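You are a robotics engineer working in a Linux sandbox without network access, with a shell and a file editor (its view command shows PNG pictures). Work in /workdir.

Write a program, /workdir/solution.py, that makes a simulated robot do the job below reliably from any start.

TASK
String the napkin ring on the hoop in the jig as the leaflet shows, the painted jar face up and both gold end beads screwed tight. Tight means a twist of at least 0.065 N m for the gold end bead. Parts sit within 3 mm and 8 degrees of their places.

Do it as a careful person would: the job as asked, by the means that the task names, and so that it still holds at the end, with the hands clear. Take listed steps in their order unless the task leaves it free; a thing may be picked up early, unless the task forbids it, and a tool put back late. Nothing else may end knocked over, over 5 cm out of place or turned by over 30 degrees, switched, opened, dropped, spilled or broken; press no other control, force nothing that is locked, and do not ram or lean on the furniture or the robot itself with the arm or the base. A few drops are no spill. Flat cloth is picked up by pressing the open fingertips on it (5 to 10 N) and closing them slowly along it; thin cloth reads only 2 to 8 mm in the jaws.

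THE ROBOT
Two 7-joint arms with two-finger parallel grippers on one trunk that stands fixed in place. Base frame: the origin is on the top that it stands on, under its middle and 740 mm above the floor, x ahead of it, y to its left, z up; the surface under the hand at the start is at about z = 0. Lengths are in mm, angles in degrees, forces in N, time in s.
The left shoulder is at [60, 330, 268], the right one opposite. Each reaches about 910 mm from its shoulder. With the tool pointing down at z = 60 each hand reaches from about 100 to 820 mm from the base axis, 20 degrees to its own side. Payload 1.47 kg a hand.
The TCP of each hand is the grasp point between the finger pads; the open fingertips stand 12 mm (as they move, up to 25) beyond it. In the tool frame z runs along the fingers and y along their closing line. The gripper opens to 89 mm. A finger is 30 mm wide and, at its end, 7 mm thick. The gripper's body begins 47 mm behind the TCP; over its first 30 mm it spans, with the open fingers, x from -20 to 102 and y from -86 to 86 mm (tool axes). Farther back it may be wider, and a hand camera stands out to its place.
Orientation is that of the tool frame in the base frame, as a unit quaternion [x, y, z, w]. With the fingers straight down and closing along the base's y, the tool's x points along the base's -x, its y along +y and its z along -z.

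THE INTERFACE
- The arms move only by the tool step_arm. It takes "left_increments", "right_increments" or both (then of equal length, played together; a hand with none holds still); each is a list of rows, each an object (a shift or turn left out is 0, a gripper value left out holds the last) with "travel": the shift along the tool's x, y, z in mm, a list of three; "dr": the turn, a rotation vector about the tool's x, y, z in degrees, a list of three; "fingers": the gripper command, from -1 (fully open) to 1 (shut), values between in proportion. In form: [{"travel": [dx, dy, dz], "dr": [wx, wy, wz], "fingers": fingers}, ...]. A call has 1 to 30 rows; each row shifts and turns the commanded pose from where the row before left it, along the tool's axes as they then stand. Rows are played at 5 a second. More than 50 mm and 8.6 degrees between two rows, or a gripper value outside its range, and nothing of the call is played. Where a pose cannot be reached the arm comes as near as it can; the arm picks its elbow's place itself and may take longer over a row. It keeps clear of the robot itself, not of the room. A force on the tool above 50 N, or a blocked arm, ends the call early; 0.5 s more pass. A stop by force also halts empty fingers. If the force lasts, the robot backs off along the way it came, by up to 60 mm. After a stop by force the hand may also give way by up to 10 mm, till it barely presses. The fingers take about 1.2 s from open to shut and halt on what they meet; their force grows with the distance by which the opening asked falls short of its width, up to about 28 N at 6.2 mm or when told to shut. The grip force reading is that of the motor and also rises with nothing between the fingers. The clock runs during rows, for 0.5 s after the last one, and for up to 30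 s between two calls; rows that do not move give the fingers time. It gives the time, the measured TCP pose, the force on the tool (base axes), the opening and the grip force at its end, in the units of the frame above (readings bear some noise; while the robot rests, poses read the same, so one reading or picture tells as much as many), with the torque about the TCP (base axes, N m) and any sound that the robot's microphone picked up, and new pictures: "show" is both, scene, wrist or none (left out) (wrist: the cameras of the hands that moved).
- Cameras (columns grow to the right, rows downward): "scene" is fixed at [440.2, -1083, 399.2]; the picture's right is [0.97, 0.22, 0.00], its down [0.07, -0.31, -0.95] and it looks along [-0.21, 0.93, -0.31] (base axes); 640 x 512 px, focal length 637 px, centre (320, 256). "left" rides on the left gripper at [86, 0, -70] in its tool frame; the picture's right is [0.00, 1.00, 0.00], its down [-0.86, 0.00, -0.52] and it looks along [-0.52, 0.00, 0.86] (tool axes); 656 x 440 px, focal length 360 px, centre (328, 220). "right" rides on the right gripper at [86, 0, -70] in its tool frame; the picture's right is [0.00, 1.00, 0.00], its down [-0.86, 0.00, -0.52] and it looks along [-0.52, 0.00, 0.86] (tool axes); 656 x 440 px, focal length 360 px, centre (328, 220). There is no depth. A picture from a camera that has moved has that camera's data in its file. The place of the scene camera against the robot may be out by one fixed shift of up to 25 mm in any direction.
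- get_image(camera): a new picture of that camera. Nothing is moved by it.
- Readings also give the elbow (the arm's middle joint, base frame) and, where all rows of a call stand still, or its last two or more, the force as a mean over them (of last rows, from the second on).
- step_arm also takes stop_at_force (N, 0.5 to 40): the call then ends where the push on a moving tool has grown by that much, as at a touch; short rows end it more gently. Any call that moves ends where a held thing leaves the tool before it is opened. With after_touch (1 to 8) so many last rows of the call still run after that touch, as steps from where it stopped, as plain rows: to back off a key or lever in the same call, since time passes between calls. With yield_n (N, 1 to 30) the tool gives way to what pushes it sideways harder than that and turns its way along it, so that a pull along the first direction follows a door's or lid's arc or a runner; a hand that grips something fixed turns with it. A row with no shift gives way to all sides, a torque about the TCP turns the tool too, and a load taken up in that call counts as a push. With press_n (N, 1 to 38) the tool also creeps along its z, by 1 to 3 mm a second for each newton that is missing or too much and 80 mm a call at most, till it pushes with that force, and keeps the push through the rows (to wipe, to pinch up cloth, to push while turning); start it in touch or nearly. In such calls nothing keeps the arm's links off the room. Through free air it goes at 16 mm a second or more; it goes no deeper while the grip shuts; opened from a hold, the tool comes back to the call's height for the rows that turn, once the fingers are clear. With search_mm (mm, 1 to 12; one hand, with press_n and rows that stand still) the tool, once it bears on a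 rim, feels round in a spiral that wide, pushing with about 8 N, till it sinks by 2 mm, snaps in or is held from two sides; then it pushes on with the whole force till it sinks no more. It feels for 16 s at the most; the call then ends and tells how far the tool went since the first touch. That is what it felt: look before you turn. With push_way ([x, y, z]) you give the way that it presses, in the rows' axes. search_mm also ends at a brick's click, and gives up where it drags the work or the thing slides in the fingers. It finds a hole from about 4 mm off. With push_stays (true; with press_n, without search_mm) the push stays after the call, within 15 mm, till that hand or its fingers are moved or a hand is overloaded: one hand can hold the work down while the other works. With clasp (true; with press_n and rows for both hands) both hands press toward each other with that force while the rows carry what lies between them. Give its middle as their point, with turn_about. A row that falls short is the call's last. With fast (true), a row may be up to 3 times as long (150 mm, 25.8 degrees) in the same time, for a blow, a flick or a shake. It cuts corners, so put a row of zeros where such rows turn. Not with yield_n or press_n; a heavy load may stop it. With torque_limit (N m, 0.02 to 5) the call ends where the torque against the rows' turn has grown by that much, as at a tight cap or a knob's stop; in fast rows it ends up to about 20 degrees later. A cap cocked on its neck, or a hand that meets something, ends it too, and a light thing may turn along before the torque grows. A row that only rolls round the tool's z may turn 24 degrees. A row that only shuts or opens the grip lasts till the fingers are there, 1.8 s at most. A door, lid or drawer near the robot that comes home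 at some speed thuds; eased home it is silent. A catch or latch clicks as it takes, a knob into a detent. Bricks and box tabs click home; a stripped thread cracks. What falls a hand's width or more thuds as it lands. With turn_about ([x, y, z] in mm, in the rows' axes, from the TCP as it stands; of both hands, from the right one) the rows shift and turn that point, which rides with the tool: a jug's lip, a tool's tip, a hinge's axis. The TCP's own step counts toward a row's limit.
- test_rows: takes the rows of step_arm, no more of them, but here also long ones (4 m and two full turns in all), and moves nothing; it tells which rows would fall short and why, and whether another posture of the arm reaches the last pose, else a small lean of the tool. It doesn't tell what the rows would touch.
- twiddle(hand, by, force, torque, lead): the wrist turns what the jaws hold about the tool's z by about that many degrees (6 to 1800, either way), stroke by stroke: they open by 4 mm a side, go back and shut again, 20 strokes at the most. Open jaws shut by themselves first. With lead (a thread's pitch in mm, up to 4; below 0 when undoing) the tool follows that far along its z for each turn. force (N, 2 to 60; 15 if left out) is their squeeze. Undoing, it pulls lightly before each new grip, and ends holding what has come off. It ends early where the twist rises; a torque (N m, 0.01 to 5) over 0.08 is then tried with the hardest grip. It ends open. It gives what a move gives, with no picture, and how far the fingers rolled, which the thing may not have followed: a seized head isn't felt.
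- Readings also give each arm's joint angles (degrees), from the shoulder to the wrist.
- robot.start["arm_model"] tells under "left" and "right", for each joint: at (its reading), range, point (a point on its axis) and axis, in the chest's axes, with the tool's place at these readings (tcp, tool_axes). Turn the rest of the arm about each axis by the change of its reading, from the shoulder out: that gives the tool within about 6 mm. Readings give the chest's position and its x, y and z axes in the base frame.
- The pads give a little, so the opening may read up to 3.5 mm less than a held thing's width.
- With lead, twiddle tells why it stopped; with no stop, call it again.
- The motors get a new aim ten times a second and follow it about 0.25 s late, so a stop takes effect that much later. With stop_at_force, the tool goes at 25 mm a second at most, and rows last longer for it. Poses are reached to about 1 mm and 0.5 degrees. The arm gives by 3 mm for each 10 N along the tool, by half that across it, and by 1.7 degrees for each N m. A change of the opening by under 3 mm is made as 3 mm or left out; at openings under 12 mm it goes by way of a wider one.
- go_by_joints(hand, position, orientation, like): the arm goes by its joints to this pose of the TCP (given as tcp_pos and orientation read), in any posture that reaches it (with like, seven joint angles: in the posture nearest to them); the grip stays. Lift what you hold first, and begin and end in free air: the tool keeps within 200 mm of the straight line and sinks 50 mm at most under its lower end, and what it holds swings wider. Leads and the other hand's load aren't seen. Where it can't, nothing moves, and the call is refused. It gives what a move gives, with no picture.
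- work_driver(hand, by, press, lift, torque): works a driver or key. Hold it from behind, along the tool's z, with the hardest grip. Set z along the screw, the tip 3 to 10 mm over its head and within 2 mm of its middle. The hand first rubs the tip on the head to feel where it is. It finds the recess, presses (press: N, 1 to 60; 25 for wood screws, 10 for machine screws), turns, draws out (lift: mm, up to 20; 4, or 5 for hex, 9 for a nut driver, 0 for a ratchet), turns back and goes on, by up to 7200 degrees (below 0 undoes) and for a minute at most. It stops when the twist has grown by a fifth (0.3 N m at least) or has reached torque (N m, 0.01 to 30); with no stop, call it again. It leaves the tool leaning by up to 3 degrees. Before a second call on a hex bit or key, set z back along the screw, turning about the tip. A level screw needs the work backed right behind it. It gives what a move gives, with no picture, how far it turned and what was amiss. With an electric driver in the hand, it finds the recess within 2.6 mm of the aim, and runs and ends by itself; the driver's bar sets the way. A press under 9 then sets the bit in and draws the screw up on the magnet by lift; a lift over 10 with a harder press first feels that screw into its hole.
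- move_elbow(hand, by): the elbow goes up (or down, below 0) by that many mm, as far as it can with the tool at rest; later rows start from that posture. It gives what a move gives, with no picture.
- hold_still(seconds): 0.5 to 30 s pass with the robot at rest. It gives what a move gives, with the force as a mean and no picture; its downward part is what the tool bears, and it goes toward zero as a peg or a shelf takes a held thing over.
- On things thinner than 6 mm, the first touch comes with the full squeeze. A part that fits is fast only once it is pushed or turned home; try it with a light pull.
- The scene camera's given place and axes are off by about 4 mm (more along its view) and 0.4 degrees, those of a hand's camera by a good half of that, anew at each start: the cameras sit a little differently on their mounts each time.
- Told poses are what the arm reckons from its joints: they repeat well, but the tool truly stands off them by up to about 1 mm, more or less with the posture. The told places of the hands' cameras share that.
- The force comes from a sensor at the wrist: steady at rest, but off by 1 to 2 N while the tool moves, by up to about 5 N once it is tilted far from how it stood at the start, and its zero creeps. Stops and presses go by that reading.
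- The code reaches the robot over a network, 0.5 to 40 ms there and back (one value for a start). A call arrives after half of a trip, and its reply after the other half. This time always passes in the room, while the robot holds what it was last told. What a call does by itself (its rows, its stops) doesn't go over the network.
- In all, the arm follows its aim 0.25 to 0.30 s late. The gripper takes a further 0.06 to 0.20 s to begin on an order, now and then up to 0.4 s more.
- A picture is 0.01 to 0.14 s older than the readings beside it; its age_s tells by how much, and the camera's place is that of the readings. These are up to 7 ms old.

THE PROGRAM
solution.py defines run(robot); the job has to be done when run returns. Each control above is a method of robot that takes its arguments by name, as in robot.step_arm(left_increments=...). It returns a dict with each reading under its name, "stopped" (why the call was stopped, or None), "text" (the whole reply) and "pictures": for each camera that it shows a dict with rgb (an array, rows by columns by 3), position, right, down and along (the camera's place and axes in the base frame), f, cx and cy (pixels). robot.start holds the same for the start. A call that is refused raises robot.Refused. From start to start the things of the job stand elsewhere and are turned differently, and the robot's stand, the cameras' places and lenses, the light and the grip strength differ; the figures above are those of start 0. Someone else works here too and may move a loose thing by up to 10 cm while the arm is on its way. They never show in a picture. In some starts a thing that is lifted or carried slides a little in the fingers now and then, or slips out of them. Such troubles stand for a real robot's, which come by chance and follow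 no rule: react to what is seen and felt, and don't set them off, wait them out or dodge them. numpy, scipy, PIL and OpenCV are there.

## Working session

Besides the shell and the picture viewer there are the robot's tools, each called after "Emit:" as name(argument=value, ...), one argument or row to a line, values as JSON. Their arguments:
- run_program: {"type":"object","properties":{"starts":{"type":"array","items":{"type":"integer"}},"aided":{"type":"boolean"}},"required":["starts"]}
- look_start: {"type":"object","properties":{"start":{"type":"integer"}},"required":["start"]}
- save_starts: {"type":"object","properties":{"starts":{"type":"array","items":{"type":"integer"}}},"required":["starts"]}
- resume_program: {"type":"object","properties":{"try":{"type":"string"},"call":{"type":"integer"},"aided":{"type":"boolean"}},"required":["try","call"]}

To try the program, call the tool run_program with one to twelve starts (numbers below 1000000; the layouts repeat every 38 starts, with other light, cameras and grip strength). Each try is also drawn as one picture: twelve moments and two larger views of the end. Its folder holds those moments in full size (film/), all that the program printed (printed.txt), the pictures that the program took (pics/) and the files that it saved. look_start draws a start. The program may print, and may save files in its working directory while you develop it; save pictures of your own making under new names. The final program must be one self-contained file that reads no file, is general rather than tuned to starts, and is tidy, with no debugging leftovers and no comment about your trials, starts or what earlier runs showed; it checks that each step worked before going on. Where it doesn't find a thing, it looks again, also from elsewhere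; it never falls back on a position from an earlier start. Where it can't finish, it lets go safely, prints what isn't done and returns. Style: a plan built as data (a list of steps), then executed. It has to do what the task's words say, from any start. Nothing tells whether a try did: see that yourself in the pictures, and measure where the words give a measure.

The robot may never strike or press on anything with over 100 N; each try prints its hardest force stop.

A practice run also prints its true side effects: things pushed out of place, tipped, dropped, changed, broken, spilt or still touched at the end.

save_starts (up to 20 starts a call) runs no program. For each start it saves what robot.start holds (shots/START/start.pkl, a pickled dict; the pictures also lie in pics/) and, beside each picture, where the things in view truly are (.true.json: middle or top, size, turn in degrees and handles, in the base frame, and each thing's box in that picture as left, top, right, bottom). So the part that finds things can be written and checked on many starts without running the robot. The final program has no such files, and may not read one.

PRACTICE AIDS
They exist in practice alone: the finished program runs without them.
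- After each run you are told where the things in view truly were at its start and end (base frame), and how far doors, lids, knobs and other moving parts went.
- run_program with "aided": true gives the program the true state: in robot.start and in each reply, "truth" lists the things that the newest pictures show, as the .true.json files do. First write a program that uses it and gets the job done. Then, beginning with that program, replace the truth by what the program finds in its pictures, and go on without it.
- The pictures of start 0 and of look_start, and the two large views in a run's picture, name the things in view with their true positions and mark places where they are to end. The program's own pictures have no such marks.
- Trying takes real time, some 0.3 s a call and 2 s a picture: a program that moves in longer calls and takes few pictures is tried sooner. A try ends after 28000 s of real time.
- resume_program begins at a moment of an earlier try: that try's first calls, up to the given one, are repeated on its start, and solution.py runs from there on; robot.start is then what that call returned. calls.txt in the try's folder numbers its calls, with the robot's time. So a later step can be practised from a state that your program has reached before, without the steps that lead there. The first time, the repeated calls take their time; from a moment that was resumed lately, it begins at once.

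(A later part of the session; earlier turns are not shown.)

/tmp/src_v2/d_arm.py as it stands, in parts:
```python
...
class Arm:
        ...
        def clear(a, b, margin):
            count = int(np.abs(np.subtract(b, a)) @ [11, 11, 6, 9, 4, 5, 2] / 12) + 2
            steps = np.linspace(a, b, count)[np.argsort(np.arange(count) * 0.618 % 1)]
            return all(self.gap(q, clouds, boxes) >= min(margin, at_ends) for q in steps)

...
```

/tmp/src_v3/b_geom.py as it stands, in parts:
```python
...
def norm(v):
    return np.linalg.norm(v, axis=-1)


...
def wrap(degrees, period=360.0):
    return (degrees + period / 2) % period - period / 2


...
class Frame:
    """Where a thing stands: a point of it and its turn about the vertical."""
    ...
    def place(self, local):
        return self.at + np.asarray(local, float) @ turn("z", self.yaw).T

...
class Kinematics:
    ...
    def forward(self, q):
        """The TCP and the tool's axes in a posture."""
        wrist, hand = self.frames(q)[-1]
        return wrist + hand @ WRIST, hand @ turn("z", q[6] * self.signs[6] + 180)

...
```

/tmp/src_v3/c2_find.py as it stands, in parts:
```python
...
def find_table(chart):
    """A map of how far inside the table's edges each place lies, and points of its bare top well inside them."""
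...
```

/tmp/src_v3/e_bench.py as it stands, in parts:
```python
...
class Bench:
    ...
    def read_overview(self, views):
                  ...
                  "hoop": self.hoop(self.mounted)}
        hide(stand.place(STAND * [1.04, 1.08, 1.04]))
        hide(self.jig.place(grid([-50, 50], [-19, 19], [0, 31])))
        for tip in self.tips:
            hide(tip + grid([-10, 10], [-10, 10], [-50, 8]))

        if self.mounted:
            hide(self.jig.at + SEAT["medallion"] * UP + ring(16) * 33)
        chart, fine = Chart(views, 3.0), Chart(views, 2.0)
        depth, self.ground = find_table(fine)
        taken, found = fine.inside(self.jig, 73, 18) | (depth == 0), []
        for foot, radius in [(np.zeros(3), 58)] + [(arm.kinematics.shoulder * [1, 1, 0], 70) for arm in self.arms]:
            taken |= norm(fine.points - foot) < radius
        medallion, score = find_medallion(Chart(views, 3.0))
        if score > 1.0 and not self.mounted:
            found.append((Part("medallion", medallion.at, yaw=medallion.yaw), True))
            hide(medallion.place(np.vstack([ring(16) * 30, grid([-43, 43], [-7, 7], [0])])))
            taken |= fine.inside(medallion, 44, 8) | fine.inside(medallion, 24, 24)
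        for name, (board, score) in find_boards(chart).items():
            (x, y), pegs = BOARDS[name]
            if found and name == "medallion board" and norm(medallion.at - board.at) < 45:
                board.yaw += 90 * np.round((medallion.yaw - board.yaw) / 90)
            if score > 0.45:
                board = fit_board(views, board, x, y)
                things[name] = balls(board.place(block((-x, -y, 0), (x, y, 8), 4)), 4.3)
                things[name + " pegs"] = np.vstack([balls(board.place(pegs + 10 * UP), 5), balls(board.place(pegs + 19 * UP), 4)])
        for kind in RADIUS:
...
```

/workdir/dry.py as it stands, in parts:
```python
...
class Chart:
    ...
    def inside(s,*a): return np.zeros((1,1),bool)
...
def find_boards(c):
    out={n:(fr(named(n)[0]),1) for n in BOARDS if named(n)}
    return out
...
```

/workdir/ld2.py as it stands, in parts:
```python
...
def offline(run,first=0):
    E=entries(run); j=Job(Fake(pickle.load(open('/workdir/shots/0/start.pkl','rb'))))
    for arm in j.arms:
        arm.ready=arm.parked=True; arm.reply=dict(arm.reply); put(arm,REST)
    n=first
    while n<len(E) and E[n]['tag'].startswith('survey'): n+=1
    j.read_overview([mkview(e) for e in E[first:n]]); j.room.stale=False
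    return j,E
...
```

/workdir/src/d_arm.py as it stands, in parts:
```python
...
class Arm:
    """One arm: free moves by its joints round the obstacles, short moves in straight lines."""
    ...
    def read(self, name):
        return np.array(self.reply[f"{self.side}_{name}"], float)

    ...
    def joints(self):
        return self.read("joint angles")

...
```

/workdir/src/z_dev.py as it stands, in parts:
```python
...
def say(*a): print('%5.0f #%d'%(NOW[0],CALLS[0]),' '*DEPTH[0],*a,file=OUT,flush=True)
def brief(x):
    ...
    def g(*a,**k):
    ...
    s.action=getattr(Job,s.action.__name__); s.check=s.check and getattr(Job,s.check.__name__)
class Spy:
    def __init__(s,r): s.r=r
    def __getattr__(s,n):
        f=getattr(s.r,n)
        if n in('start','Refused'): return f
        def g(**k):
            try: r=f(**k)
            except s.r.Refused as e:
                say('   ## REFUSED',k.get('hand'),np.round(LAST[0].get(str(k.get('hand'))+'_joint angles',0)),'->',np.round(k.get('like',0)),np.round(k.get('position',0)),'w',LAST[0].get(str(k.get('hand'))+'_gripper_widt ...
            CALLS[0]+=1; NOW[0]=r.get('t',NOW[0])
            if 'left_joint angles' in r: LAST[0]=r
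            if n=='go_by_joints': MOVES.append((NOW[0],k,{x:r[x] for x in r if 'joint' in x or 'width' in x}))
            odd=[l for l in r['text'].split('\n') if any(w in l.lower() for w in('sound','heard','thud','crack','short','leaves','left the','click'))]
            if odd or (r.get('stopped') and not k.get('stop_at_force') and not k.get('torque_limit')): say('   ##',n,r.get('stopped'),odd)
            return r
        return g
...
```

```bash
cd /workdir && ls runs | tr '\n' ' ' && cat > t_k.py <<'EOF'
exec(open("ld2.py").read())
import time
fb=fit_board; OUT=[]
def fit_board(v,b,x,y):
    r=fb(v,b,x,y); OUT.append((b,r,x)); return r
for run in sys.argv[1:]:
    OUT.clear(); t0=time.time()
    j,E=offline(run)
    T={}
    for e in E[:12]:
        for t in e['truth'] or []: T[(t['name'],tuple(t['centre']))]=t
    T=list(T.values())
    s=''
    for b,r,x in OUT:
        c=[t for t in T if t['name'].startswith('bead board' if x==75 else 'medallion board')]
        if c: t=c[0]; s+=f" | {x}: coarse {(b.at[:2]-t['centre'][:2]).round(1)} {wrap(b.yaw-t['yaw'],180):.1f} fine {(r.at[:2]-t['centre'][:2]).round(1)} {wrap(r.yaw-t['yaw'],180):.1f}"
    miss=[t['name'][:5] for t in T if t['name'].endswith('bead') and not any(p.kind==t['name'].split()[0] and norm(p.at[:2]-t['centre'][:2])<10 for p in j.parts)]
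    ghosts=[(p.kind,p.at.round(),p in j.room.things) for p in j.parts if not any(t['name'].startswith(p.kind if p.kind!='medallion' else 'jar') and norm(p.at[:2]-t['centre'][:2])<10 for t in T)]
    print(run,'%.0fs'%(time.time()-t0),s,'ground',len(j.ground),j.ground.min(0)[:2],j.ground.max(0)[:2],'miss',miss,'ghosts',ghosts,flush=True)
EOF
python t_k.py $(cd runs; ls -d 022_* 021_* 020_*)
```

```text
002_start1 004_start0 005_start0 006_start18 007_start18 008_start18 009_start18 010_start114 010_start115 010_start116 010_start117 010_start118 010_start120 010_start123 010_start125 010_start128 010_start129 010_start130 010_start132 011_start2 012_start2 013_start2 014_start2 015_start2 016_start2 017_start2 018_start11 018_start14 018_start15 018_start18 019_start2 020_start0 020_start14 020_start2 021_start0 022_start41 022_start42 022_start49 022_start53 022_start56 022_start58 022_start65 022_start68 023_start14 024_start3 024_start4 025_start58 026_start49 026_start58 027_start49 027_start58 028_start2 020_start0 15s  | 75: coarse [-2.  1.] -0.6 fine [-1.2  0.4] 0.1 | 60: coarse [-1.  0.] 0.2 fine [-0.7  0.5] -0.2 ground 1045 [  48. -552.] [876. 420.] miss [] ghosts [('blue', array([ 214., -214.,   22.]), False), ('blue', array([-48.,  42.,  22.]), False), ('blue', array([ 0., 58.,  7.]), False), ('white', array([ 334., -386.,   22.]), False), ('white', array([ 350., -428.,   22.]), False), ('white', array([ 434., -336.,   22.]), False), ('pink', array([ 176., -132.,    7.]), False), ('gold', array([ 188., -146.,    7.]), False), ('gold', array([ 386., -290.,   22.]), False), ('gold', array([ 462., -392.,    7.]), False)]
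020_start14 15s  | 75: coarse [-1.  4.] 0.0 fine [-1.   1.9] 0.1 | 60: coarse [1. 1.] 0.2 fine [-0.2  1.6] -0.1 ground 976 [  48. -300.] [876. 312.] miss [] ghosts [('blue', array([ 326., -232.,    7.]), False), ('blue', array([ 2., 58.,  7.]), False), ('blue', array([426., -48.,  15.]), False), ('white', array([900., 314.,   7.]), True), ('white', array([ 192., -384.,   22.]), False), ('white', array([-30., 322.,  22.]), False), ('gold', array([538., -76.,  15.]), False), ('gold', array([ 274., -190.,   15.]), False), ('gold', array([ 404., -170.,   15.]), False)]
020_start2 14s  | 75: coarse [-2.  2.] 0.2 fine [-1.9  0.5] 0.3 | 60: coarse [0. 2.] 0.2 fine [-1.8  1.9] 0.3 ground 1031 [  48. -300.] [876. 312.] miss [] ghosts [('blue', array([-48., -46.,   7.]), False), ('blue', array([ 8., 58., 22.]), False), ('blue', array([  -8., -296.,   22.]), False), ('white', array([-32., 322.,  22.]), False), ('white', array([ -34., -320.,   22.]), False), ('white', array([ 630., -396.,   22.]), False), ('gold', array([392., -88.,   7.]), False), ('gold', array([ 386., -182.,    7.]), False), ('gold', array([ 550., -116.,   15.]), False)]Traceback (most recent call last):
  File "/workdir/t_k.py", line 8, in <module>
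    j,E=offline(run)
        ~~~~~~~^^^^^
  File "<string>", line 22, in offline
  File "<string>", line 5, in entries
FileNotFoundError: [Errno 2] No such file or directory: '/workdir/runs/021_start0/log.pkl'
```

```bash
cd /workdir && sed -i "s/ghosts=\[(p.kind,p.at.round(),p in j.room.things) for p in j.parts if /ghosts=[(p.kind,p.at.round()) for p in j.parts if p in j.room.things and /" t_k.py && python t_k.py $(cd runs; ls -d 022_*) 2>&1 | tail -12
```

```text
022_start41 14s  | 75: coarse [-1. -1.] 0.4 fine [-0.2 -0.6] 0.1 | 60: coarse [-2.  1.] 1.2 fine [-1.1 -0.1] 0.5 ground 1019 [  48. -318.] [876. 294.] miss [] ghosts [('white', array([ -32., -322.,   22.]))]
022_start42 13s  | 75: coarse [1. 0.] 0.4 fine [0.8 0.9] 0.6 | 60: coarse [1. 1.] 0.2 fine [ 0.5 -0.1] 0.0 ground 1111 [  48. -462.] [606. 546.] miss [] ghosts []
022_start49 14s  | 60: coarse [1. 4.] -0.6 fine [0.5 1.3] -0.3 | 75: coarse [0. 1.] -0.8 fine [-2.  -0.1] 0.2 ground 864 [  48. -552.] [858. 348.] miss [] ghosts []
022_start53 14s  | 75: coarse [-2. -2.] -0.4 fine [-0.2 -2.3] 0.2 | 60: coarse [-2. -2.] -0.2 fine [-2.2 -0.4] 0.0 ground 1011 [  48. -318.] [876. 294.] miss [] ghosts [('white', array([-28., 318.,  22.]))]
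022_start56 14s  | 75: coarse [-1. -1.] -0.4 fine [-1.3 -2. ] -0.1 | 60: coarse [-2.  0.] 0.6 fine [-0.8  1.5] 0.4 ground 1007 [  48. -552.] [876. 420.] miss [] ghosts []
022_start58 13s  | 75: coarse [-1. -1.] -0.6 fine [-0.3 -2.2] 0.2 | 60: coarse [-1. -3.] -0.6 fine [ 0.9 -0.8] -0.1 ground 944 [  48. -300.] [876. 294.] miss [] ghosts [('white', array([-32., 320.,  22.])), ('white', array([ 872., -348.,    7.]))]
022_start65 14s  | 75: coarse [-1.  1.] -0.8 fine [-0.4  0.3] -0.2 | 60: coarse [-2.  2.] 0.0 fine [-1.6 -0.9] -0.6 ground 1068 [  48. -552.] [606. 438.] miss [] ghosts []
022_start68 16s  | 75: coarse [3. 1.] -0.6 fine [-0.9  0.9] -0.0 | 60: coarse [0. 0.] -0.6 fine [ 0.3 -0. ] 0.0 ground 957 [  48. -552.] [876. 384.] miss [] ghosts [('blue', array([ 166., -294.,   22.]))]
```

```bash
cd /workdir && python - <<'EOF'
def sub(path,a,b):
    s=open(path).read(); assert s.count(a)==1,(path,a,s.count(a)); open(path,'w').write(s.replace(a,b))
sub('src/e_bench.py','''        chart, fine = Chart(views, 3.0), Chart(views, 2.0)
        depth, self.ground = find_table(fine)
        taken, found = fine.inside(self.jig, 73, 18) | (depth == 0), []
        for foot, radius in [(np.zeros(3), 58)] + [(arm.kinematics.shoulder * [1, 1, 0], 70) for arm in self.arms]:
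            taken |= norm(fine.points - foot) < radius
''','''        fine = Chart(views, 2.0)
        depth, self.ground = find_table(fine)
        taken, found = fine.inside(self.jig, 73, 18) | (depth == 0) | (norm(fine.points) < 58), []
        for arm in self.arms:  # its column, and the socket behind that
            foot = Frame(arm.kinematics.shoulder * [1, 1, 0], 0)
            taken |= (norm(fine.points - foot.at) < 70) | (norm(fine.points - foot.place([-75, 0, 0])) < 40)
''')
sub('src/e_bench.py','''        for name, (board, score) in find_boards(chart).items():''','''        for name, (board, score) in find_boards(Chart(views, 3.0)).items():''')
sub('src/z_dev.py','''class Spy:''','''_leg=Arm.leg
def leg(s,q):
    q0=s.joints(); r=_leg(s,q); d=np.abs(s.joints()-q).max()
    if d>8 and np.abs(s.joints()-q0).max()>0.5: say('   ## DEVIATED',s.side,q0.round(),'->',q.round(),'got',s.joints().round())
    return r
Arm.leg=leg
_route=Arm.route
def route(s,g):
    t=time.process_time()
    try: return _route(s,g)
    except Trouble as e: p,R=s.kinematics.forward(g); say('   ## NOWAY',e,s.side,s.joints().round(),'->',g.round(),p.round(),brief(R)); raise
Arm.route=route
class Spy:''')
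EOF
sed -n '/def read_overview/,/def forget/p' src/e_bench.py | head -60; ./mk.sh z_dev.py; python -c "import solution" && rm -f dev.txt; cat sm.sh; cat t_moves.py
```

```text
    def read_overview(self, views):
        def hide(corners):
            for view in views:
                view.hide(corners)

        stand, score = find_stand(views)
        if score < 0.9:
            raise Trouble("the leaflet isn't in sight")
        if self.jig is None:
            jig, score = find_jig(Chart(views, 3.0))
            if score < 0.7:
                raise Trouble("the jig isn't in sight")
            self.jig, self.tips = jig, jig.place(POSTS)
        stand.yaw += 180 * (stand.local(self.jig.at)[1] > 0)
        slope = grid(np.linspace(-210, 210, 30), np.linspace(0, 1, 21))
        faces = [np.outer(slope[:, 0], [1, 0, 0]) + [0, y, 0] + np.outer(slope[:, 1], [0, 38.5 - y, 265]) for y in (-90, 90)]
        things = {"trunk": trunk(), "leaflet": balls(stand.place(np.vstack(faces)), 14),
                  "jig": np.vstack([balls(self.jig.place(block((-49, -18, 0), (49, 18, 30), 5)), 6),
                                    balls(self.jig.place(grid([-66, -58, 58, 66], [-8, 0, 8], [0])), 5)]),
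                  "hoop": self.hoop(self.mounted)}
        hide(stand.place(STAND * [1.04, 1.08, 1.04]))
        hide(self.jig.place(grid([-50, 50], [-19, 19], [0, 31])))
        for tip in self.tips:
            hide(tip + grid([-10, 10], [-10, 10], [-50, 8]))

        if self.mounted:
            hide(self.jig.at + SEAT["medallion"] * UP + ring(16) * 33)
        fine = Chart(views, 2.0)
        depth, self.ground = find_table(fine)
        taken, found = fine.inside(self.jig, 73, 18) | (depth == 0) | (norm(fine.points) < 58), []
        for arm in self.arms:  # its column, and the socket behind that
            foot = Frame(arm.kinematics.shoulder * [1, 1, 0], 0)
            taken |= (norm(fine.points - foot.at) < 70) | (norm(fine.points - foot.place([-75, 0, 0])) < 40)
        medallion, score = find_medallion(Chart(views, 3.0))
        if score > 1.0 and not self.mounted:
            found.append((Part("medallion", medallion.at, yaw=medallion.yaw), True))
            hide(medallion.place(np.vstack([ring(16) * 30, grid([-43, 43], [-7, 7], [0])])))
            taken |= fine.inside(medallion, 44, 8) | fine.inside(medallion, 24, 24)
        for name, (board, score) in find_boards(Chart(views, 3.0)).items():
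            (x, y), pegs = BOARDS[name]
            if found and name == "medallion board" and norm(medallion.at - board.at) < 45:
                board.yaw += 90 * np.round((medallion.yaw - board.yaw) / 90)
            if score > 0.45:
                board = fit_board(views, board, x, y)
                things[name] = balls(board.place(block((-x, -y, 0), (x, y, 8), 4)), 4.3)
                things[name + " pegs"] = np.vstack([balls(board.place(pegs + 10 * UP), 5), balls(board.place(pegs + 19 * UP), 4)])
        for kind in RADIUS:
            found += [(Part(kind, at), score > (0.25 if rank < 2 else 0.5))
                      for rank, (at, score) in enumerate(find_beads(fine, kind, taken))]
        self.parts = [part for part, _ in found]
        self.room.things = {**things, **{part: part.balls() for part, likely in found if likely}}
        self.room.level = 20

    def forget(self, part):
#!/bin/bash
# condensed log: sm.sh RUN [width] [from_t] [to_t]
grep -v "fit_ball\|> set_out\|> find_post\|> lower\|> take\|> inspect\|swing .*False\|!! thread\|!! set_out" runs/$1/dev.txt | awk -v a=${3:-0} -v b=${4:-99999} '$1>=a && $1<=b' | sed 's/: the force on the tool.*//; s/ (12 12 12)//; s/  */ /g; s/\[ /[/g; s/ \]/]/g; s/ tilt 0 az -180//g; s/stopped in row \([0-9]*\) ([a-z]* hand)/row\1/' | cut -c1-${2:-170}
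import pickle,sys
import numpy as np
for run in sys.argv[1:]:
    L=pickle.load(open(f'runs/{run}/log.pkl','rb')); last={}
    print('==',run)
    for n,e in enumerate(L):
        for t in e['truth'] or []:
            if 'board' in t['name'] or 'jig' in t['name'] or 'leaflet' in t['name'] or 'hoop' in t['name']:
                c=np.array(t['centre'],float); k=t['name']
                if k in last and (np.linalg.norm(c-last[k][0])>1.8 or abs(t['yaw']-last[k][1])>1.5): print('  v',n,'t',e['t'],e['tag'][:40],k,last[k],'->',c,t['yaw'],t['tilt'])
                last[k]=(c,t['yaw'],e['t'])
```

Emit:
run_program(
  starts=[41,49,56,42,68,63,71,50],
  aided=true,
)

```text
start 41: the program ran to its end; ended at 1090 s after 659 calls; force stops 0; side effects: none; picture: runs/029_start41/film.png
truly, at the start (base frame, mm): white bead middle [727.0, 196.0, 8.0], turned 91.0 degrees; blue bead middle [611.0, 155.0, 16.0], turned -79.0 degrees; blue bead middle [786.0, -25.0, 8.0], turned -137.0 degrees; white bead middle [588.0, 3.0, 8.0], turned 148.0 degrees; jar medallion middle [398.0, 38.0, 22.0], turned -180.0 degrees; gold end bead middle [399.0, 162.0, 6.0], turned 0.0 degrees; gold end bead middle [330.0, 4.0, 6.0], turned 62.0 degrees; napkin ring leaflet middle [518.0, -188.0, 133.0], turned 162.0 degrees; pink bead middle [578.0, 188.0, 22.0], turned -154.0 degrees; medallion board middle [398.0, 65.0, 10.0], turned -180.0 degrees; brass hoop middle [535.0, 80.0, 46.0], turned 180.0 degrees; pink bead middle [645.0, 164.0, 22.0], turned -154.0 degrees; bead board middle [634.0, 187.0, 12.0], turned -154.0 degrees
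truly, at the end (base frame, mm): white bead middle [501.0, 80.0, 63.0], turned 128.0 degrees; blue bead middle [570.0, 79.0, 46.0], turned -142.0 degrees; white bead middle [570.0, 80.0, 63.0], turned -51.0 degrees; jar medallion middle [536.0, 80.0, 73.0], turned 180.0 degrees; gold end bead middle [570.0, 80.0, 81.0], turned -9.0 degrees; gold end bead middle [500.0, 80.0, 81.0], turned -52.0 degrees
The napkin ring is strung and both end beads are tight.

start 49: the program ran to its end; ended at 1569 s after 952 calls; force stops 0; side effects: none; picture: runs/029_start49/film.png
truly, at the start (base frame, mm): white bead middle [108.0, -164.0, 16.0], turned 59.0 degrees; blue bead middle [32.0, -203.0, 8.0], turned -57.0 degrees; blue bead middle [87.0, 4.0, 8.0], turned -74.0 degrees; white bead middle [194.0, -166.0, 22.0], turned -34.0 degrees; jar medallion middle [405.0, -373.0, 22.0], turned -63.0 degrees; gold end bead middle [249.0, -447.0, 6.0], turned 87.0 degrees; gold end bead middle [284.0, -406.0, 6.0], turned -47.0 degrees; napkin ring leaflet middle [439.0, -65.0, 133.0], turned -28.0 degrees; pink bead middle [152.0, -138.0, 22.0], turned -34.0 degrees; brass hoop middle [237.0, -279.0, 46.0], turned -45.0 degrees; pink bead middle [164.0, -209.0, 22.0], turned -34.0 degrees; bead board middle [138.0, -160.0, 12.0], turned -34.0 degrees
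truly, at the end (base frame, mm): white bead middle [262.0, -303.0, 63.0], turned 171.0 degrees; blue bead middle [212.0, -255.0, 46.0], turned -141.0 degrees; blue bead middle [262.0, -303.0, 46.0], turned 28.0 degrees; white bead middle [213.0, -254.0, 63.0], turned 14.0 degrees; jar medallion middle [237.0, -278.0, 73.0], turned -44.0 degrees; gold end bead middle [262.0, -304.0, 81.0], turned 139.0 degrees; gold end bead middle [212.0, -255.0, 81.0], turned 94.0 degrees
set a gold end bead on the second post: the robot refuses the way
set a gold end bead on the second post: the robot refuses the way
The napkin ring is strung and both end beads are tight.

start 56: the program ran to its end; ended at 1601 s after 975 calls; force stops 0; side effects: none; picture: runs/029_start56/film.png
truly, at the start (base frame, mm): white bead middle [116.0, -31.0, 22.0], turned -26.0 degrees; blue bead middle [239.0, -120.0, 8.0], turned 72.0 degrees; blue bead middle [73.0, 27.0, 8.0], turned -135.0 degrees; white bead middle [406.0, -143.0, 8.0], turned 10.0 degrees; jar medallion middle [470.0, -252.0, 22.0], turned -27.0 degrees; gold end bead middle [252.0, -192.0, 6.0], turned 62.0 degrees; gold end bead middle [564.0, -320.0, 6.0], turned -128.0 degrees; napkin ring leaflet middle [575.0, -106.0, 133.0], turned -49.0 degrees; medallion board middle [458.0, -276.0, 10.0], turned -27.0 degrees; brass hoop middle [308.0, -209.0, 46.0], turned -45.0 degrees; pink bead middle [206.0, -75.0, 22.0], turned -26.0 degrees; pink bead middle [184.0, -6.0, 22.0], turned -26.0 degrees; bead board middle [172.0, -29.0, 12.0], turned -26.0 degrees
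truly, at the end (base frame, mm): white bead middle [284.0, -183.0, 63.0], turned 9.0 degrees; blue bead middle [333.0, -234.0, 46.0], turned 169.0 degrees; blue bead middle [283.0, -184.0, 46.0], turned -123.0 degrees; white bead middle [333.0, -233.0, 63.0], turned -149.0 degrees; jar medallion middle [309.0, -208.0, 73.0], turned -45.0 degrees; gold end bead middle [332.0, -233.0, 81.0], turned 97.0 degrees; gold end bead middle [283.0, -184.0, 81.0], turned 42.0 degrees
set the gold end beads out clear of the hoop: there is no clear way for the arm
thread a blue bead on the second post: no blue part is to be seen
The napkin ring is strung and both end beads are tight.

start 42: the program ran to its end; ended at 1136 s after 742 calls; force stops 0; side effects: none; picture: runs/029_start42/film.png
truly, at the start (base frame, mm): white bead middle [244.0, 303.0, 22.0], turned -76.0 degrees; blue bead middle [256.0, 255.0, 22.0], turned -76.0 degrees; blue bead middle [294.0, 316.0, 22.0], turned -76.0 degrees; white bead middle [345.0, 208.0, 16.0], turned 66.0 degrees; jar medallion middle [135.0, -141.0, 22.0], turned -53.0 degrees; gold end bead middle [188.0, 34.0, 6.0], turned -131.0 degrees; gold end bead middle [321.0, -61.0, 6.0], turned -154.0 degrees; napkin ring leaflet middle [512.0, 69.0, 133.0], turned -88.0 degrees; pink bead middle [307.0, 268.0, 22.0], turned -76.0 degrees; brass hoop middle [220.0, 35.0, 46.0], turned -90.0 degrees; pink bead middle [269.0, 207.0, 22.0], turned -76.0 degrees; bead board middle [281.0, 261.0, 12.0], turned -76.0 degrees
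truly, at the end (base frame, mm): white bead middle [221.0, 63.0, 75.0], turned 49.0 degrees; blue bead middle [221.0, 67.0, 59.0], turned -81.0 degrees; blue bead middle [221.0, -2.0, 45.0], turned -157.0 degrees; white bead middle [221.0, -4.0, 61.0], turned -43.0 degrees; jar medallion middle [221.0, 27.0, 78.0], turned -90.0 degrees; gold end bead middle [220.0, -9.0, 79.0], turned 160.0 degrees; gold end bead middle [220.0, 59.0, 95.0], turned 149.0 degrees
set the gold end beads out clear of the hoop: the fingers didn't close on the gold part
set the gold end beads out clear of the hoop: no gold part is to be seen
set a gold end bead on the second post: the gold part doesn't go down the post
set a gold end bead on the second post: the arm was held up (stopped (left hand): the held thing left the tool; the commanded pose is now the measured one)
set a gold end bead on the second post: the fingers touched the hoop
set a gold end bead on the second post: the fingers touched the hoop
set a gold end bead on the second post: the fingers touched the hoop
set a gold end bead on the second post: the fingers touched the hoop
set a gold end bead on the second post: the fingers touched the hoop
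set a gold end bead on the second post: the fingers touched the hoop
set a gold end bead on the second post: the fingers touched the hoop
set a gold end bead on the second post: the fingers touched the hoop
set a gold end bead on the second post: the fingers touched the hoop
set a gold end bead on the second post: the fingers touched the hoop
Not done: set a gold end bead on the second post; screw the second gold end bead tight; look the ring over and draw the hands clear.

start 68: the program ran to its end; ended at 805 s after 510 calls; force stops 0; side effects: none; picture: runs/029_start68/film.png
truly, at the start (base frame, mm): white bead middle [68.0, -199.0, 8.0], turned 159.0 degrees; blue bead middle [162.0, -308.0, 8.0], turned 3.0 degrees; blue bead middle [88.0, -18.0, 8.0], turned -153.0 degrees; white bead middle [377.0, -156.0, 8.0], turned -11.0 degrees; jar medallion middle [401.0, -342.0, 22.0], turned -69.0 degrees; gold end bead middle [481.0, -294.0, 6.0], turned -133.0 degrees; gold end bead middle [486.0, -407.0, 6.0], turned 23.0 degrees; napkin ring leaflet middle [520.0, -99.0, 133.0], turned -46.0 degrees; medallion board middle [375.0, -351.0, 10.0], turned -69.0 degrees; brass hoop middle [272.0, -244.0, 46.0], turned -45.0 degrees; pink bead middle [156.0, -84.0, 22.0], turned -45.0 degrees; pink bead middle [155.0, -156.0, 22.0], turned -45.0 degrees; bead board middle [138.0, -103.0, 12.0], turned -45.0 degrees
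truly, at the end (base frame, mm): white bead middle [68.0, -199.0, 8.0], turned 159.0 degrees; blue bead middle [162.0, -308.0, 8.0], turned 3.0 degrees; blue bead middle [88.0, -18.0, 8.0], turned -153.0 degrees; white bead middle [377.0, -156.0, 8.0], turned -11.0 degrees; jar medallion middle [401.0, -342.0, 22.0], turned -69.0 degrees; gold end bead middle [481.0, -294.0, 6.0], turned -133.0 degrees; gold end bead middle [486.0, -407.0, 6.0], turned 23.0 degrees
thread a blue bead on the first post: the hand was held up (None)
thread a blue bead on the first post: the hand was held up (None)
thread a blue bead on the first post: the hand was held up (None)
thread a blue bead on the first post: the hand was held up (None)
thread a blue bead on the first post: the hand was held up (None)
thread a blue bead on the first post: the hand was held up (None)
thread a blue bead on the first post: the hand was held up (None)
thread a blue bead on the first post: the hand was held up (None)
thread a blue bead on the first post: the hand was held up (None)
thread a blue bead on the first post: the hand was held up (None)
thread a blue bead on the first post: the hand was held up (None)
thread a blue bead on the first post: the hand was held up (None)
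Not done: thread a blue bead on the first post; thread a blue bead on the second post; thread a white bead on the first post; thread a white bead on the second post; lay the medallion over both posts; set a gold end bead on the first post; screw the first gold end bead tight; set a gold end bead on the second post; screw the second gold end bead tight; look the ring over and draw the hands clear.

start 63: the program ran to its end; ended at 1640 s after 980 calls; force stops 0; side effects: none; picture: runs/029_start63/film.png
truly, at the start (base frame, mm): white bead middle [125.0, -204.0, 8.0], turned -45.0 degrees; blue bead middle [147.0, -250.0, 8.0], turned -114.0 degrees; blue bead middle [124.0, -46.0, 8.0], turned -66.0 degrees; white bead middle [223.0, -199.0, 8.0], turned 134.0 degrees; jar medallion middle [339.0, -398.0, 22.0], turned -52.0 degrees; gold end bead middle [204.0, -309.0, 6.0], turned 48.0 degrees; gold end bead middle [440.0, -482.0, 6.0], turned 19.0 degrees; napkin ring leaflet middle [490.0, -162.0, 133.0], turned -34.0 degrees; medallion board middle [318.0, -414.0, 10.0], turned -52.0 degrees; brass hoop middle [237.0, -279.0, 46.0], turned -45.0 degrees
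truly, at the end (base frame, mm): white bead middle [213.0, -255.0, 63.0], turned -16.0 degrees; blue bead middle [261.0, -305.0, 46.0], turned -6.0 degrees; blue bead middle [212.0, -256.0, 46.0], turned -47.0 degrees; white bead middle [262.0, -304.0, 63.0], turned 50.0 degrees; jar medallion middle [236.0, -279.0, 73.0], turned 135.0 degrees; gold end bead middle [212.0, -255.0, 81.0], turned -114.0 degrees; gold end bead middle [262.0, -304.0, 81.0], turned -30.0 degrees
thread a white bead on the second post: the white bead has slid in the fingers
thread a white bead on the second post: the arm was held up (stopped (left hand): the held thing left the tool; the commanded pose is now the measured one)
thread a white bead on the second post: the robot refuses the way
set a gold end bead on the first post: there is no clear way for the arm
The napkin ring is strung and both end beads are tight.

start 71: the program ran to its end; ended at 1228 s after 764 calls; force stops 0; side effects: none; picture: runs/029_start71/film.png
truly, at the start (base frame, mm): white bead middle [22.0, -129.0, 22.0], turned -35.0 degrees; blue bead middle [63.0, -158.0, 22.0], turned -35.0 degrees; blue bead middle [148.0, 3.0, 8.0], turned 8.0 degrees; white bead middle [134.0, -144.0, 22.0], turned -35.0 degrees; jar medallion middle [427.0, -419.0, 22.0], turned -78.0 degrees; gold end bead middle [211.0, -221.0, 6.0], turned -153.0 degrees; gold end bead middle [357.0, -158.0, 6.0], turned -90.0 degrees; napkin ring leaflet middle [481.0, -40.0, 133.0], turned -48.0 degrees; medallion board middle [400.0, -425.0, 10.0], turned -78.0 degrees; brass hoop middle [272.0, -244.0, 46.0], turned -45.0 degrees; pink bead middle [93.0, -115.0, 22.0], turned -35.0 degrees; pink bead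 middle [104.0, -187.0, 22.0], turned -35.0 degrees; bead board middle [78.0, -136.0, 12.0], turned -35.0 degrees
truly, at the end (base frame, mm): white bead middle [248.0, -219.0, 63.0], turned -75.0 degrees; blue bead middle [247.0, -220.0, 46.0], turned -75.0 degrees; blue bead middle [297.0, -269.0, 46.0], turned -171.0 degrees; white bead middle [298.0, -268.0, 63.0], turned -95.0 degrees; jar medallion middle [273.0, -244.0, 73.0], turned -45.0 degrees; gold end bead middle [248.0, -219.0, 81.0], turned -145.0 degrees; gold end bead middle [297.0, -269.0, 81.0], turned -84.0 degrees
thread a blue bead on the second post: no blue part is to be seen
The napkin ring is strung and both end beads are tight.

start 50: the program ran to its end; ended at 1143 s after 665 calls; force stops 0; side effects: none; picture: runs/029_start50/film.png
truly, at the start (base frame, mm): white bead middle [589.0, 152.0, 8.0], turned -136.0 degrees; blue bead middle [752.0, 155.0, 22.0], turned -179.0 degrees; blue bead middle [823.0, 82.0, 16.0], turned 146.0 degrees; white bead middle [438.0, 55.0, 8.0], turned 81.0 degrees; jar medallion middle [345.0, 41.0, 22.0], turned -177.0 degrees; gold end bead middle [525.0, 0.0, 6.0], turned 0.0 degrees; gold end bead middle [275.0, 174.0, 6.0], turned 5.0 degrees; napkin ring leaflet middle [555.0, -145.0, 133.0], turned 180.0 degrees; medallion board middle [344.0, 68.0, 10.0], turned -177.0 degrees; brass hoop middle [535.0, 80.0, 46.0], turned 180.0 degrees; pink bead middle [702.0, 154.0, 22.0], turned -179.0 degrees
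truly, at the end (base frame, mm): white bead middle [571.0, 80.0, 63.0], turned -106.0 degrees; blue bead middle [571.0, 79.0, 46.0], turned -46.0 degrees; blue bead middle [501.0, 80.0, 46.0], turned -108.0 degrees; jar medallion middle [536.0, 80.0, 73.0], turned 180.0 degrees; gold end bead middle [570.0, 80.0, 81.0], turned -117.0 degrees; gold end bead middle [500.0, 80.0, 81.0], turned 130.0 degrees
raise the hands: the robot refuses the way
thread a blue bead on the first post: there is no clear way for the arm
lay the medallion over both posts: there is no clear way for the arm
The napkin ring is strung and both end beads are tight.
```

```bash
cd /workdir; ./sm.sh 029_start42 190 820 1010 | head -90; python t_moves.py 029_start42
```

```text
 822 #539 > on_hoop 
 827 #545 = fit_medallion (v97 v98) [220.55 35.7 74.8 0. 0. 90.33] (2 2 2 4 2 2) .. -> ([220.89 34.53 75.27 2.98 1.2 90.34] 0.78) TRUE jar medal [220, 34, 73] y-90 t0
 827 #545 < on_hoop -> True 
 827 #545 > thread gold 0
 827 #545 < set_out -> (Hold(gold[125.4 26.9 5.4] left y-135/l0 at[0. 0. 21.7] then 0.0 direct)) 
 837 #551 = spot_ball (v99) gold [125.36 26.94 5.4] (6 6 0) -> ([125.36 26.94 5.4] 1.82) 
 842 #553 = feel left [125.47 26.86 27.1] -> False p[125. 26.9 27.] F[0.6 -0.2 0.6] Mz0.000 w24.8 
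 846 #555 < take -> None p[125.4 26.6 85.3] F[0.5 0.1 0.6] Mz0.000 w14.0 at[0.3 0. 21.6]
 855 #562 = fit_medallion (v100 v101) [220.55 35.7 74.8 0. 0. 90.33] (2 2 0.10 1 0.30 1) .. -> ([221.1 34.74 74.88 -0.54 0.02 90.65] 0.62) TRUE jar medal [220, 34, 73] y-90 t0
 855 #562 < find_post -> [221.12 0.22 81.] 
 856 #564 = spot_ball (v102) gold [0.3 0. 21.6] (8 0 0) -> ([1. 0. 21.6] 0.80) 
 861 #566 = feel left [220.71 0.77 99.7] -> True p[220.7 0.5 103.8] F[0.9 0. 1.1] Mz0.000 w14.0 row14
 868 #569 > capped gold 0
 875 #575 = spot_ball (v103 v104) gold [221.12 0.22 82.1] (2 2 1) -> ([220.72 0.22 82.7] 1.34) 
 880 #577 = feel left [220.98 0.15 101.9] -> False p[220.4 0.1 101.9] F[0.6 -0.3 0.7] Mz0.000 w24.8 
 884 #580 < capped -> True 
 884 #580 > tighten 0
 887 #584 = spot_ball (v105 v106) gold [221.12 0.22 82.1] (2 2 1) -> ([220.72 0.22 82.7] 1.33) 
 892 #586 = feel left [221.03 0.08 101.9] -> False p[221.7 0.7 101.6] F[0.7 -0.2 0.6] Mz0.000 w25.2 
 977 #616 = swing left y-0/l-0 -> True y37/l0 p[220.6 0. 101.5] F[1. 0.4 0.7] Mz-0.010 w14.0 row22: the torque grew by the amount asked; the commanded pose is now the measured one
 984 #620 = swing left y-0/l-0 -> True y94/l0 p[220.5 0.2 101.4] F[1.2 0.6 0.7] Mz-0.030 w12.7 row9: the torque grew by the amount asked; the commanded pose is now the measured one
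 989 #624 = swing left y-0/l-0 -> True y117/l0 p[220.6 0.2 101.2] F[1.3 0.5 0.7] Mz-0.020 w14.0 row3: the torque grew by the amount asked; the commanded pose is now the measured one
 991 #626 > thread gold 1
 991 #626 < set_out -> (Hold(gold[321.3 -60.9 5.4] left y-180/l0 at[0. 0. 21.7] then 0.0 direct)) 
 995 #629 = spot_ball (v107) gold [321.29 -60.9 5.4] (6 6 0) -> ([321.29 -60.2 5.4] 1.72) 
 1000 #631 = feel left [321.8 -60.3 27.1] -> False p[321.6 -60.5 26.9] F[0.9 0.5 0.8] Mz0.010 w24.8 
 1004 #633 < take -> None p[321.9 -60.3 84.9] F[1.1 0.5 0.4] Mz0.000 w12.7 at[0.2 -0. 21.5]
 1009 #639 = fit_medallion (v108 v109) [220.74 35.46 74.8 0. 0. 90.63] (2 2 0.10 1 0.30 1) .. -> ([220.48 35.95 74.87 1.91 -0.1 90.83] 0.72) TRUE jar medal [220, 35, 73] y-89 t0
 1009 #639 < find_post -> [220.16 70.82 81.] 
 1010 #641 = spot_ball (v110) gold [0.2 -0. 21.5] (8 0 0) -> ([2.9 0. 21.5] 0.75) 
== 029_start42
  v 111 t 1041.5 capped  gold 1 brass hoop (array([220.,  35.,  46.]), -90.0, 1009.9) -> [220.  34.  52.] -90.0 12
```

```bash
cd /workdir && ./sm.sh 029_start68 200 0 420 | head -70
```

```text
 0 #0 > get_ready 
 13 #10 ## DEVIATED right [-76. -12. 39. 100. 7. 90. 96.] -> [-95. -2. 51. 81. 4. 100. 48.] got [-82. -2. 39. 81. 4. 100. 48.]
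 15 #11 > survey 
 41 #35 ## DEVIATED left [-56. -4. 42. 82. -5. 102. 25.] -> [-84. 2. 52. 72. -2. 106. 13.] got [-63. 1. 30. 72. -1. 106. 12.]
 42 #36 ## DEVIATED left [-63. 1. 30. 72. -1. 106. 12.] -> [-86. -0. 47. 78. 10. 100. -16.] got [-65. -0. 27. 78. 10. 100. -16.]
 45 #38 ## DEVIATED left [-77. -2. 9. 73. 4. 96. -8.] -> [-100. -3. 2. 67. -2. 92. -2.] got [-88. -4. -9. 67. -3. 93. -1.]
 47 #39 ## DEVIATED left [-88. -4. -9. 67. -3. 93. -1.] -> [-105. 2. 31. 65. -1. 101. -1.] got [-75. 2. -0. 64. 0. 101. -2.]
 56 #44 ## DEVIATED left [-112. -9. 46. 83. -9. 106. 5.] -> [-110. 8. 60. 62. 0. 110. 0.] got [-102. 6. 50. 62. 2. 110. -2.]
 58 #45 ## DEVIATED right [-106. 7. 54. 62. 2. 110. -1.] -> [-78. -1. 41. 80. -2. 92. 6.] got [-95. -1. 58. 80. -2. 93. 6.]
 68 #51 ## DEVIATED right [-58. -9. 15. 105. -0. 60. 11.] -> [-32. -1. 10. 102. -3. 53. 13.] got [-46. -2. 24. 102. -2. 53. 12.]
 78 #61 < survey -> None medallion[402. -342. 24.] yaw 114.0 | blue[166. -294. 22.] | blue[162. -310. 7.] | blue[96. -20. 22.] | blue[328. -296. 7.] | blue[316. -238. 22.] | white[376. -156. 7.] | whi
 99 #67 = spot_ball (v10) gold [480. -288. 15.] (15 15 11) -> ([479.3 -294. 4.3] 1.82) 
 99 #67 = spot_ball (v10) gold [479.3 -294. 4.3] (6 6 4) -> ([479.3 -294. 4.3] 1.80) 
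 106 #72 = spot_ball (v10 v11) gold [480. -288. 15.] (15 15 11) -> ([480.7 -294.3 6.] 1.80) 
 106 #72 = spot_ball (v10 v11) gold [480.7 -294.3 6.] (6 6 4) -> ([480.7 -294.3 6.3] 1.78) 
 106 #72 = find_hole -> ([0.34 -0.19 0.92] 0.29) tilt 157
 111 #73 ## DEVIATED right [96. 26. -75. 165. 5. -18. -136.] -> [72. 17. -72. 150. 30. -6. -113.] got [72. 16. -74. 150. 22. -6. -106.]
 120 #79 = find_hole -> ([-0.55 0.77 -0.34] 0.26) tilt 70
 128 #85 = find_hole -> ([-0.44 0.84 -0.31] 0.29) tilt 72
 136 #90 = find_hole -> ([0.54 -0.67 -0.5] 0.31) tilt 60
 148 #97 = find_hole -> ([0.54 -0.67 -0.5] 0.31) tilt 60
 158 #102 = find_hole -> ([0.54 -0.67 -0.5] 0.31) tilt 60
 168 #108 = find_hole -> ([0.62 -0.58 -0.53] 0.34) tilt 58
 168 #108 < inspect -> True gold[481. -294.8 5.4] TRUE gold end [481, -294, 6] y-133 t0
 174 #112 = spot_ball (v18) gold [486. -394. 15.] (15 15 11) -> ([487. -407.3 8.5] 1.78) 
 174 #112 = spot_ball (v18) gold [487. -407.3 8.5] (6 6 4) -> ([487. -407.3 8.5] 1.86) 
 184 #119 = spot_ball (v18 v19) gold [486. -394. 15.] (15 15 11) -> ([486.7 -407.7 5.3] 1.78) 
 184 #119 = spot_ball (v18 v19) gold [486.7 -407.7 5.3] (6 6 4) -> ([486.7 -407.7 5.3] 1.81) 
 184 #119 = find_hole -> ([-0.92 0.29 -0.28] 0.24) tilt 74
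 197 #125 ## DEVIATED right [-37. -15. 11. 143. -25. 34. 81.] -> [-13. 1. 4. 135. -33. 45. 19.] got [-24. 1. 16. 135. -33. 46. 19.]
 199 #127 = find_hole -> ([-0.92 0.29 -0.28] 0.24) tilt 74
 206 #132 = find_hole -> ([0.44 -0.35 0.83] 0.28) tilt 146
 209 #135 = find_hole -> ([-0.92 0.29 -0.28] 0.24) tilt 74
 213 #136 ## DEVIATED right [-24. 16. -3. 128. 44. 57. 42.] -> [-12. -4. -16. 123. 38. 47. 35.] got [-23. -4. -5. 123. 39. 47. 34.]
 222 #141 ## DEVIATED right [57. 4. -62. 146. 11. 2. -80.] -> [86. 29. -76. 161. 12. -11. -135.] got [87. 30. -80. 162. -1. -11. -124.]
 222 #142 = find_hole -> ([-0.92 0.29 -0.28] 0.27) tilt 74
 235 #150 = find_hole -> ([-0.92 0.29 -0.28] 0.27) tilt 74
 237 #152 = find_hole -> ([-0.92 0.29 -0.28] 0.27) tilt 74
 237 #152 < inspect -> True gold[486.7 -407.4 5.4] TRUE gold end [486, -407, 6] y23 t0
 237 #152 < set_out -> (Hold(gold[481. -294.8 5.4] right y-75/l0 at[0. 0. 21.7] then 0.0 direct) Hold(gold[486.7 -407.4 5.4] right y-180/l0 at[0. 0. 21.7] then 0.0 direct)) 
 237 #152 > thread blue 0
 245 #158 = spot_ball (v26) blue [166. -294. 15.] (15 15 11) -> ([167.9 -307. 12.6] 1.48) 
 245 #158 = spot_ball (v26) blue [167.9 -307. 12.6] (6 6 4) -> ([167.9 -307. 12.6] 1.47) 
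 252 #164 = spot_ball (v26 v27) blue [166. -294. 15.] (15 15 11) -> ([162. -307.3 8.] 1.49) 
 252 #164 = spot_ball (v26 v27) blue [162. -307.3 8.] (6 6 4) -> ([162. -307.3 8.] 1.86) 
 252 #164 = find_hole -> ([0.04 0. 1.] 1.86) tilt 2
 252 #164 < inspect -> True blue[161.9 -307.4 8.] TRUE blue bead [162, -308, 8] y3 t0
 272 #175 ## DEVIATED left [-72. 4. 36. 70. 7. 109. -1.] -> [-47. 4. 31. 76. 11. 108. -0.] got [-59. 4. 44. 76. 10. 108. 0.]
 276 #177 ## DEVIATED left [-21. 3. 24. 83. 15. 107. 1.] -> [7. 2. 14. 90. 19. 106. 2.] got [-11. 2. 33. 90. 18. 106. 2.]
 286 #183 = spot_ball (v28) blue [161.92 -307.42 8.] (6 6 0) -> ([161.22 -307.42 8.] 1.57) 
 289 #184 ## step_arm None ["left hand out of reach, approached as far as the arm can: row 4 (row 4: the arm would meet the robot's body; short by 6.0 mm and 0.0 degrees)"]
 289 #185 ## step_arm None ["left hand out of reach, approached as far as the arm can: row 1 (row 1: the arm would meet the robot's body; short by 5.0 mm and 0.0 degrees)"]
 289 #185 !! take the hand was held up (None)
 289 #185 > thread blue 0
 296 #190 = spot_ball (v29) blue [161.43 -307.33 15.] (15 15 11) -> ([164.93 -305.13 11.2] 1.55) 
 296 #190 = spot_ball (v29) blue [164.93 -305.13 11.2] (6 6 4) -> ([164.93 -305.13 11.2] 1.49) 
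 306 #196 = spot_ball (v29 v30) blue [161.43 -307.33 15.] (15 15 11) -> ([162.13 -307.33 8.6] 1.62) 
 306 #196 = spot_ball (v29 v30) blue [162.13 -307.33 8.6] (6 6 4) -> ([162.13 -307.33 8.6] 1.74) 
 306 #196 = find_hole -> ([-0.03 -0.02 -1.] 2.05) tilt 2
 306 #196 < inspect -> True blue[162.3 -307.6 8.] TRUE blue bead [162, -308, 8] y3 t0
 310 #197 ## DEVIATED left [112. 16. -29. 131. -79. 8. -78.] -> [122. 5. -43. 139. -72. 33. -52.] got [111. 5. -32. 139. -74. 34. -52.]
 339 #215 = spot_ball (v31) blue [162.34 -307.6 8.] (6 6 0) -> ([161.04 -308. 8.] 1.48) 
 342 #216 ## step_arm None ["right hand out of reach, approached as far as the arm can: row 5 (row 5: the arm would meet the robot's body; short by 5.0 mm and 0.0 degrees)"]
 342 #217 ## step_arm None ["right hand out of reach, approached as far as the arm can: row 1 (row 1: the arm would meet the robot's body; short by 5.0 mm and 0.0 degrees)"]
 342 #217 !! take the hand was held up (None)
 342 #217 > thread blue 0
 355 #226 = spot_ball (v32) blue [161.41 -308.68 15.] (15 15 11) -> ([162.31 -308.18 8.2] 1.58) 
 355 #226 = spot_ball (v32) blue [162.31 -308.18 8.2] (6 6 4) -> ([162.31 -308.18 8.8] 1.73) 
 360 #231 = spot_ball (v32 v33) blue [161.41 -308.68 15.] (15 15 11) -> ([162.41 -307.98 8.6] 1.66) 
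 360 #231 = spot_ball (v32 v33) blue [162.41 -307.98 8.6] (6 6 4) -> ([162.41 -307.98 8.6] 1.81) 
```

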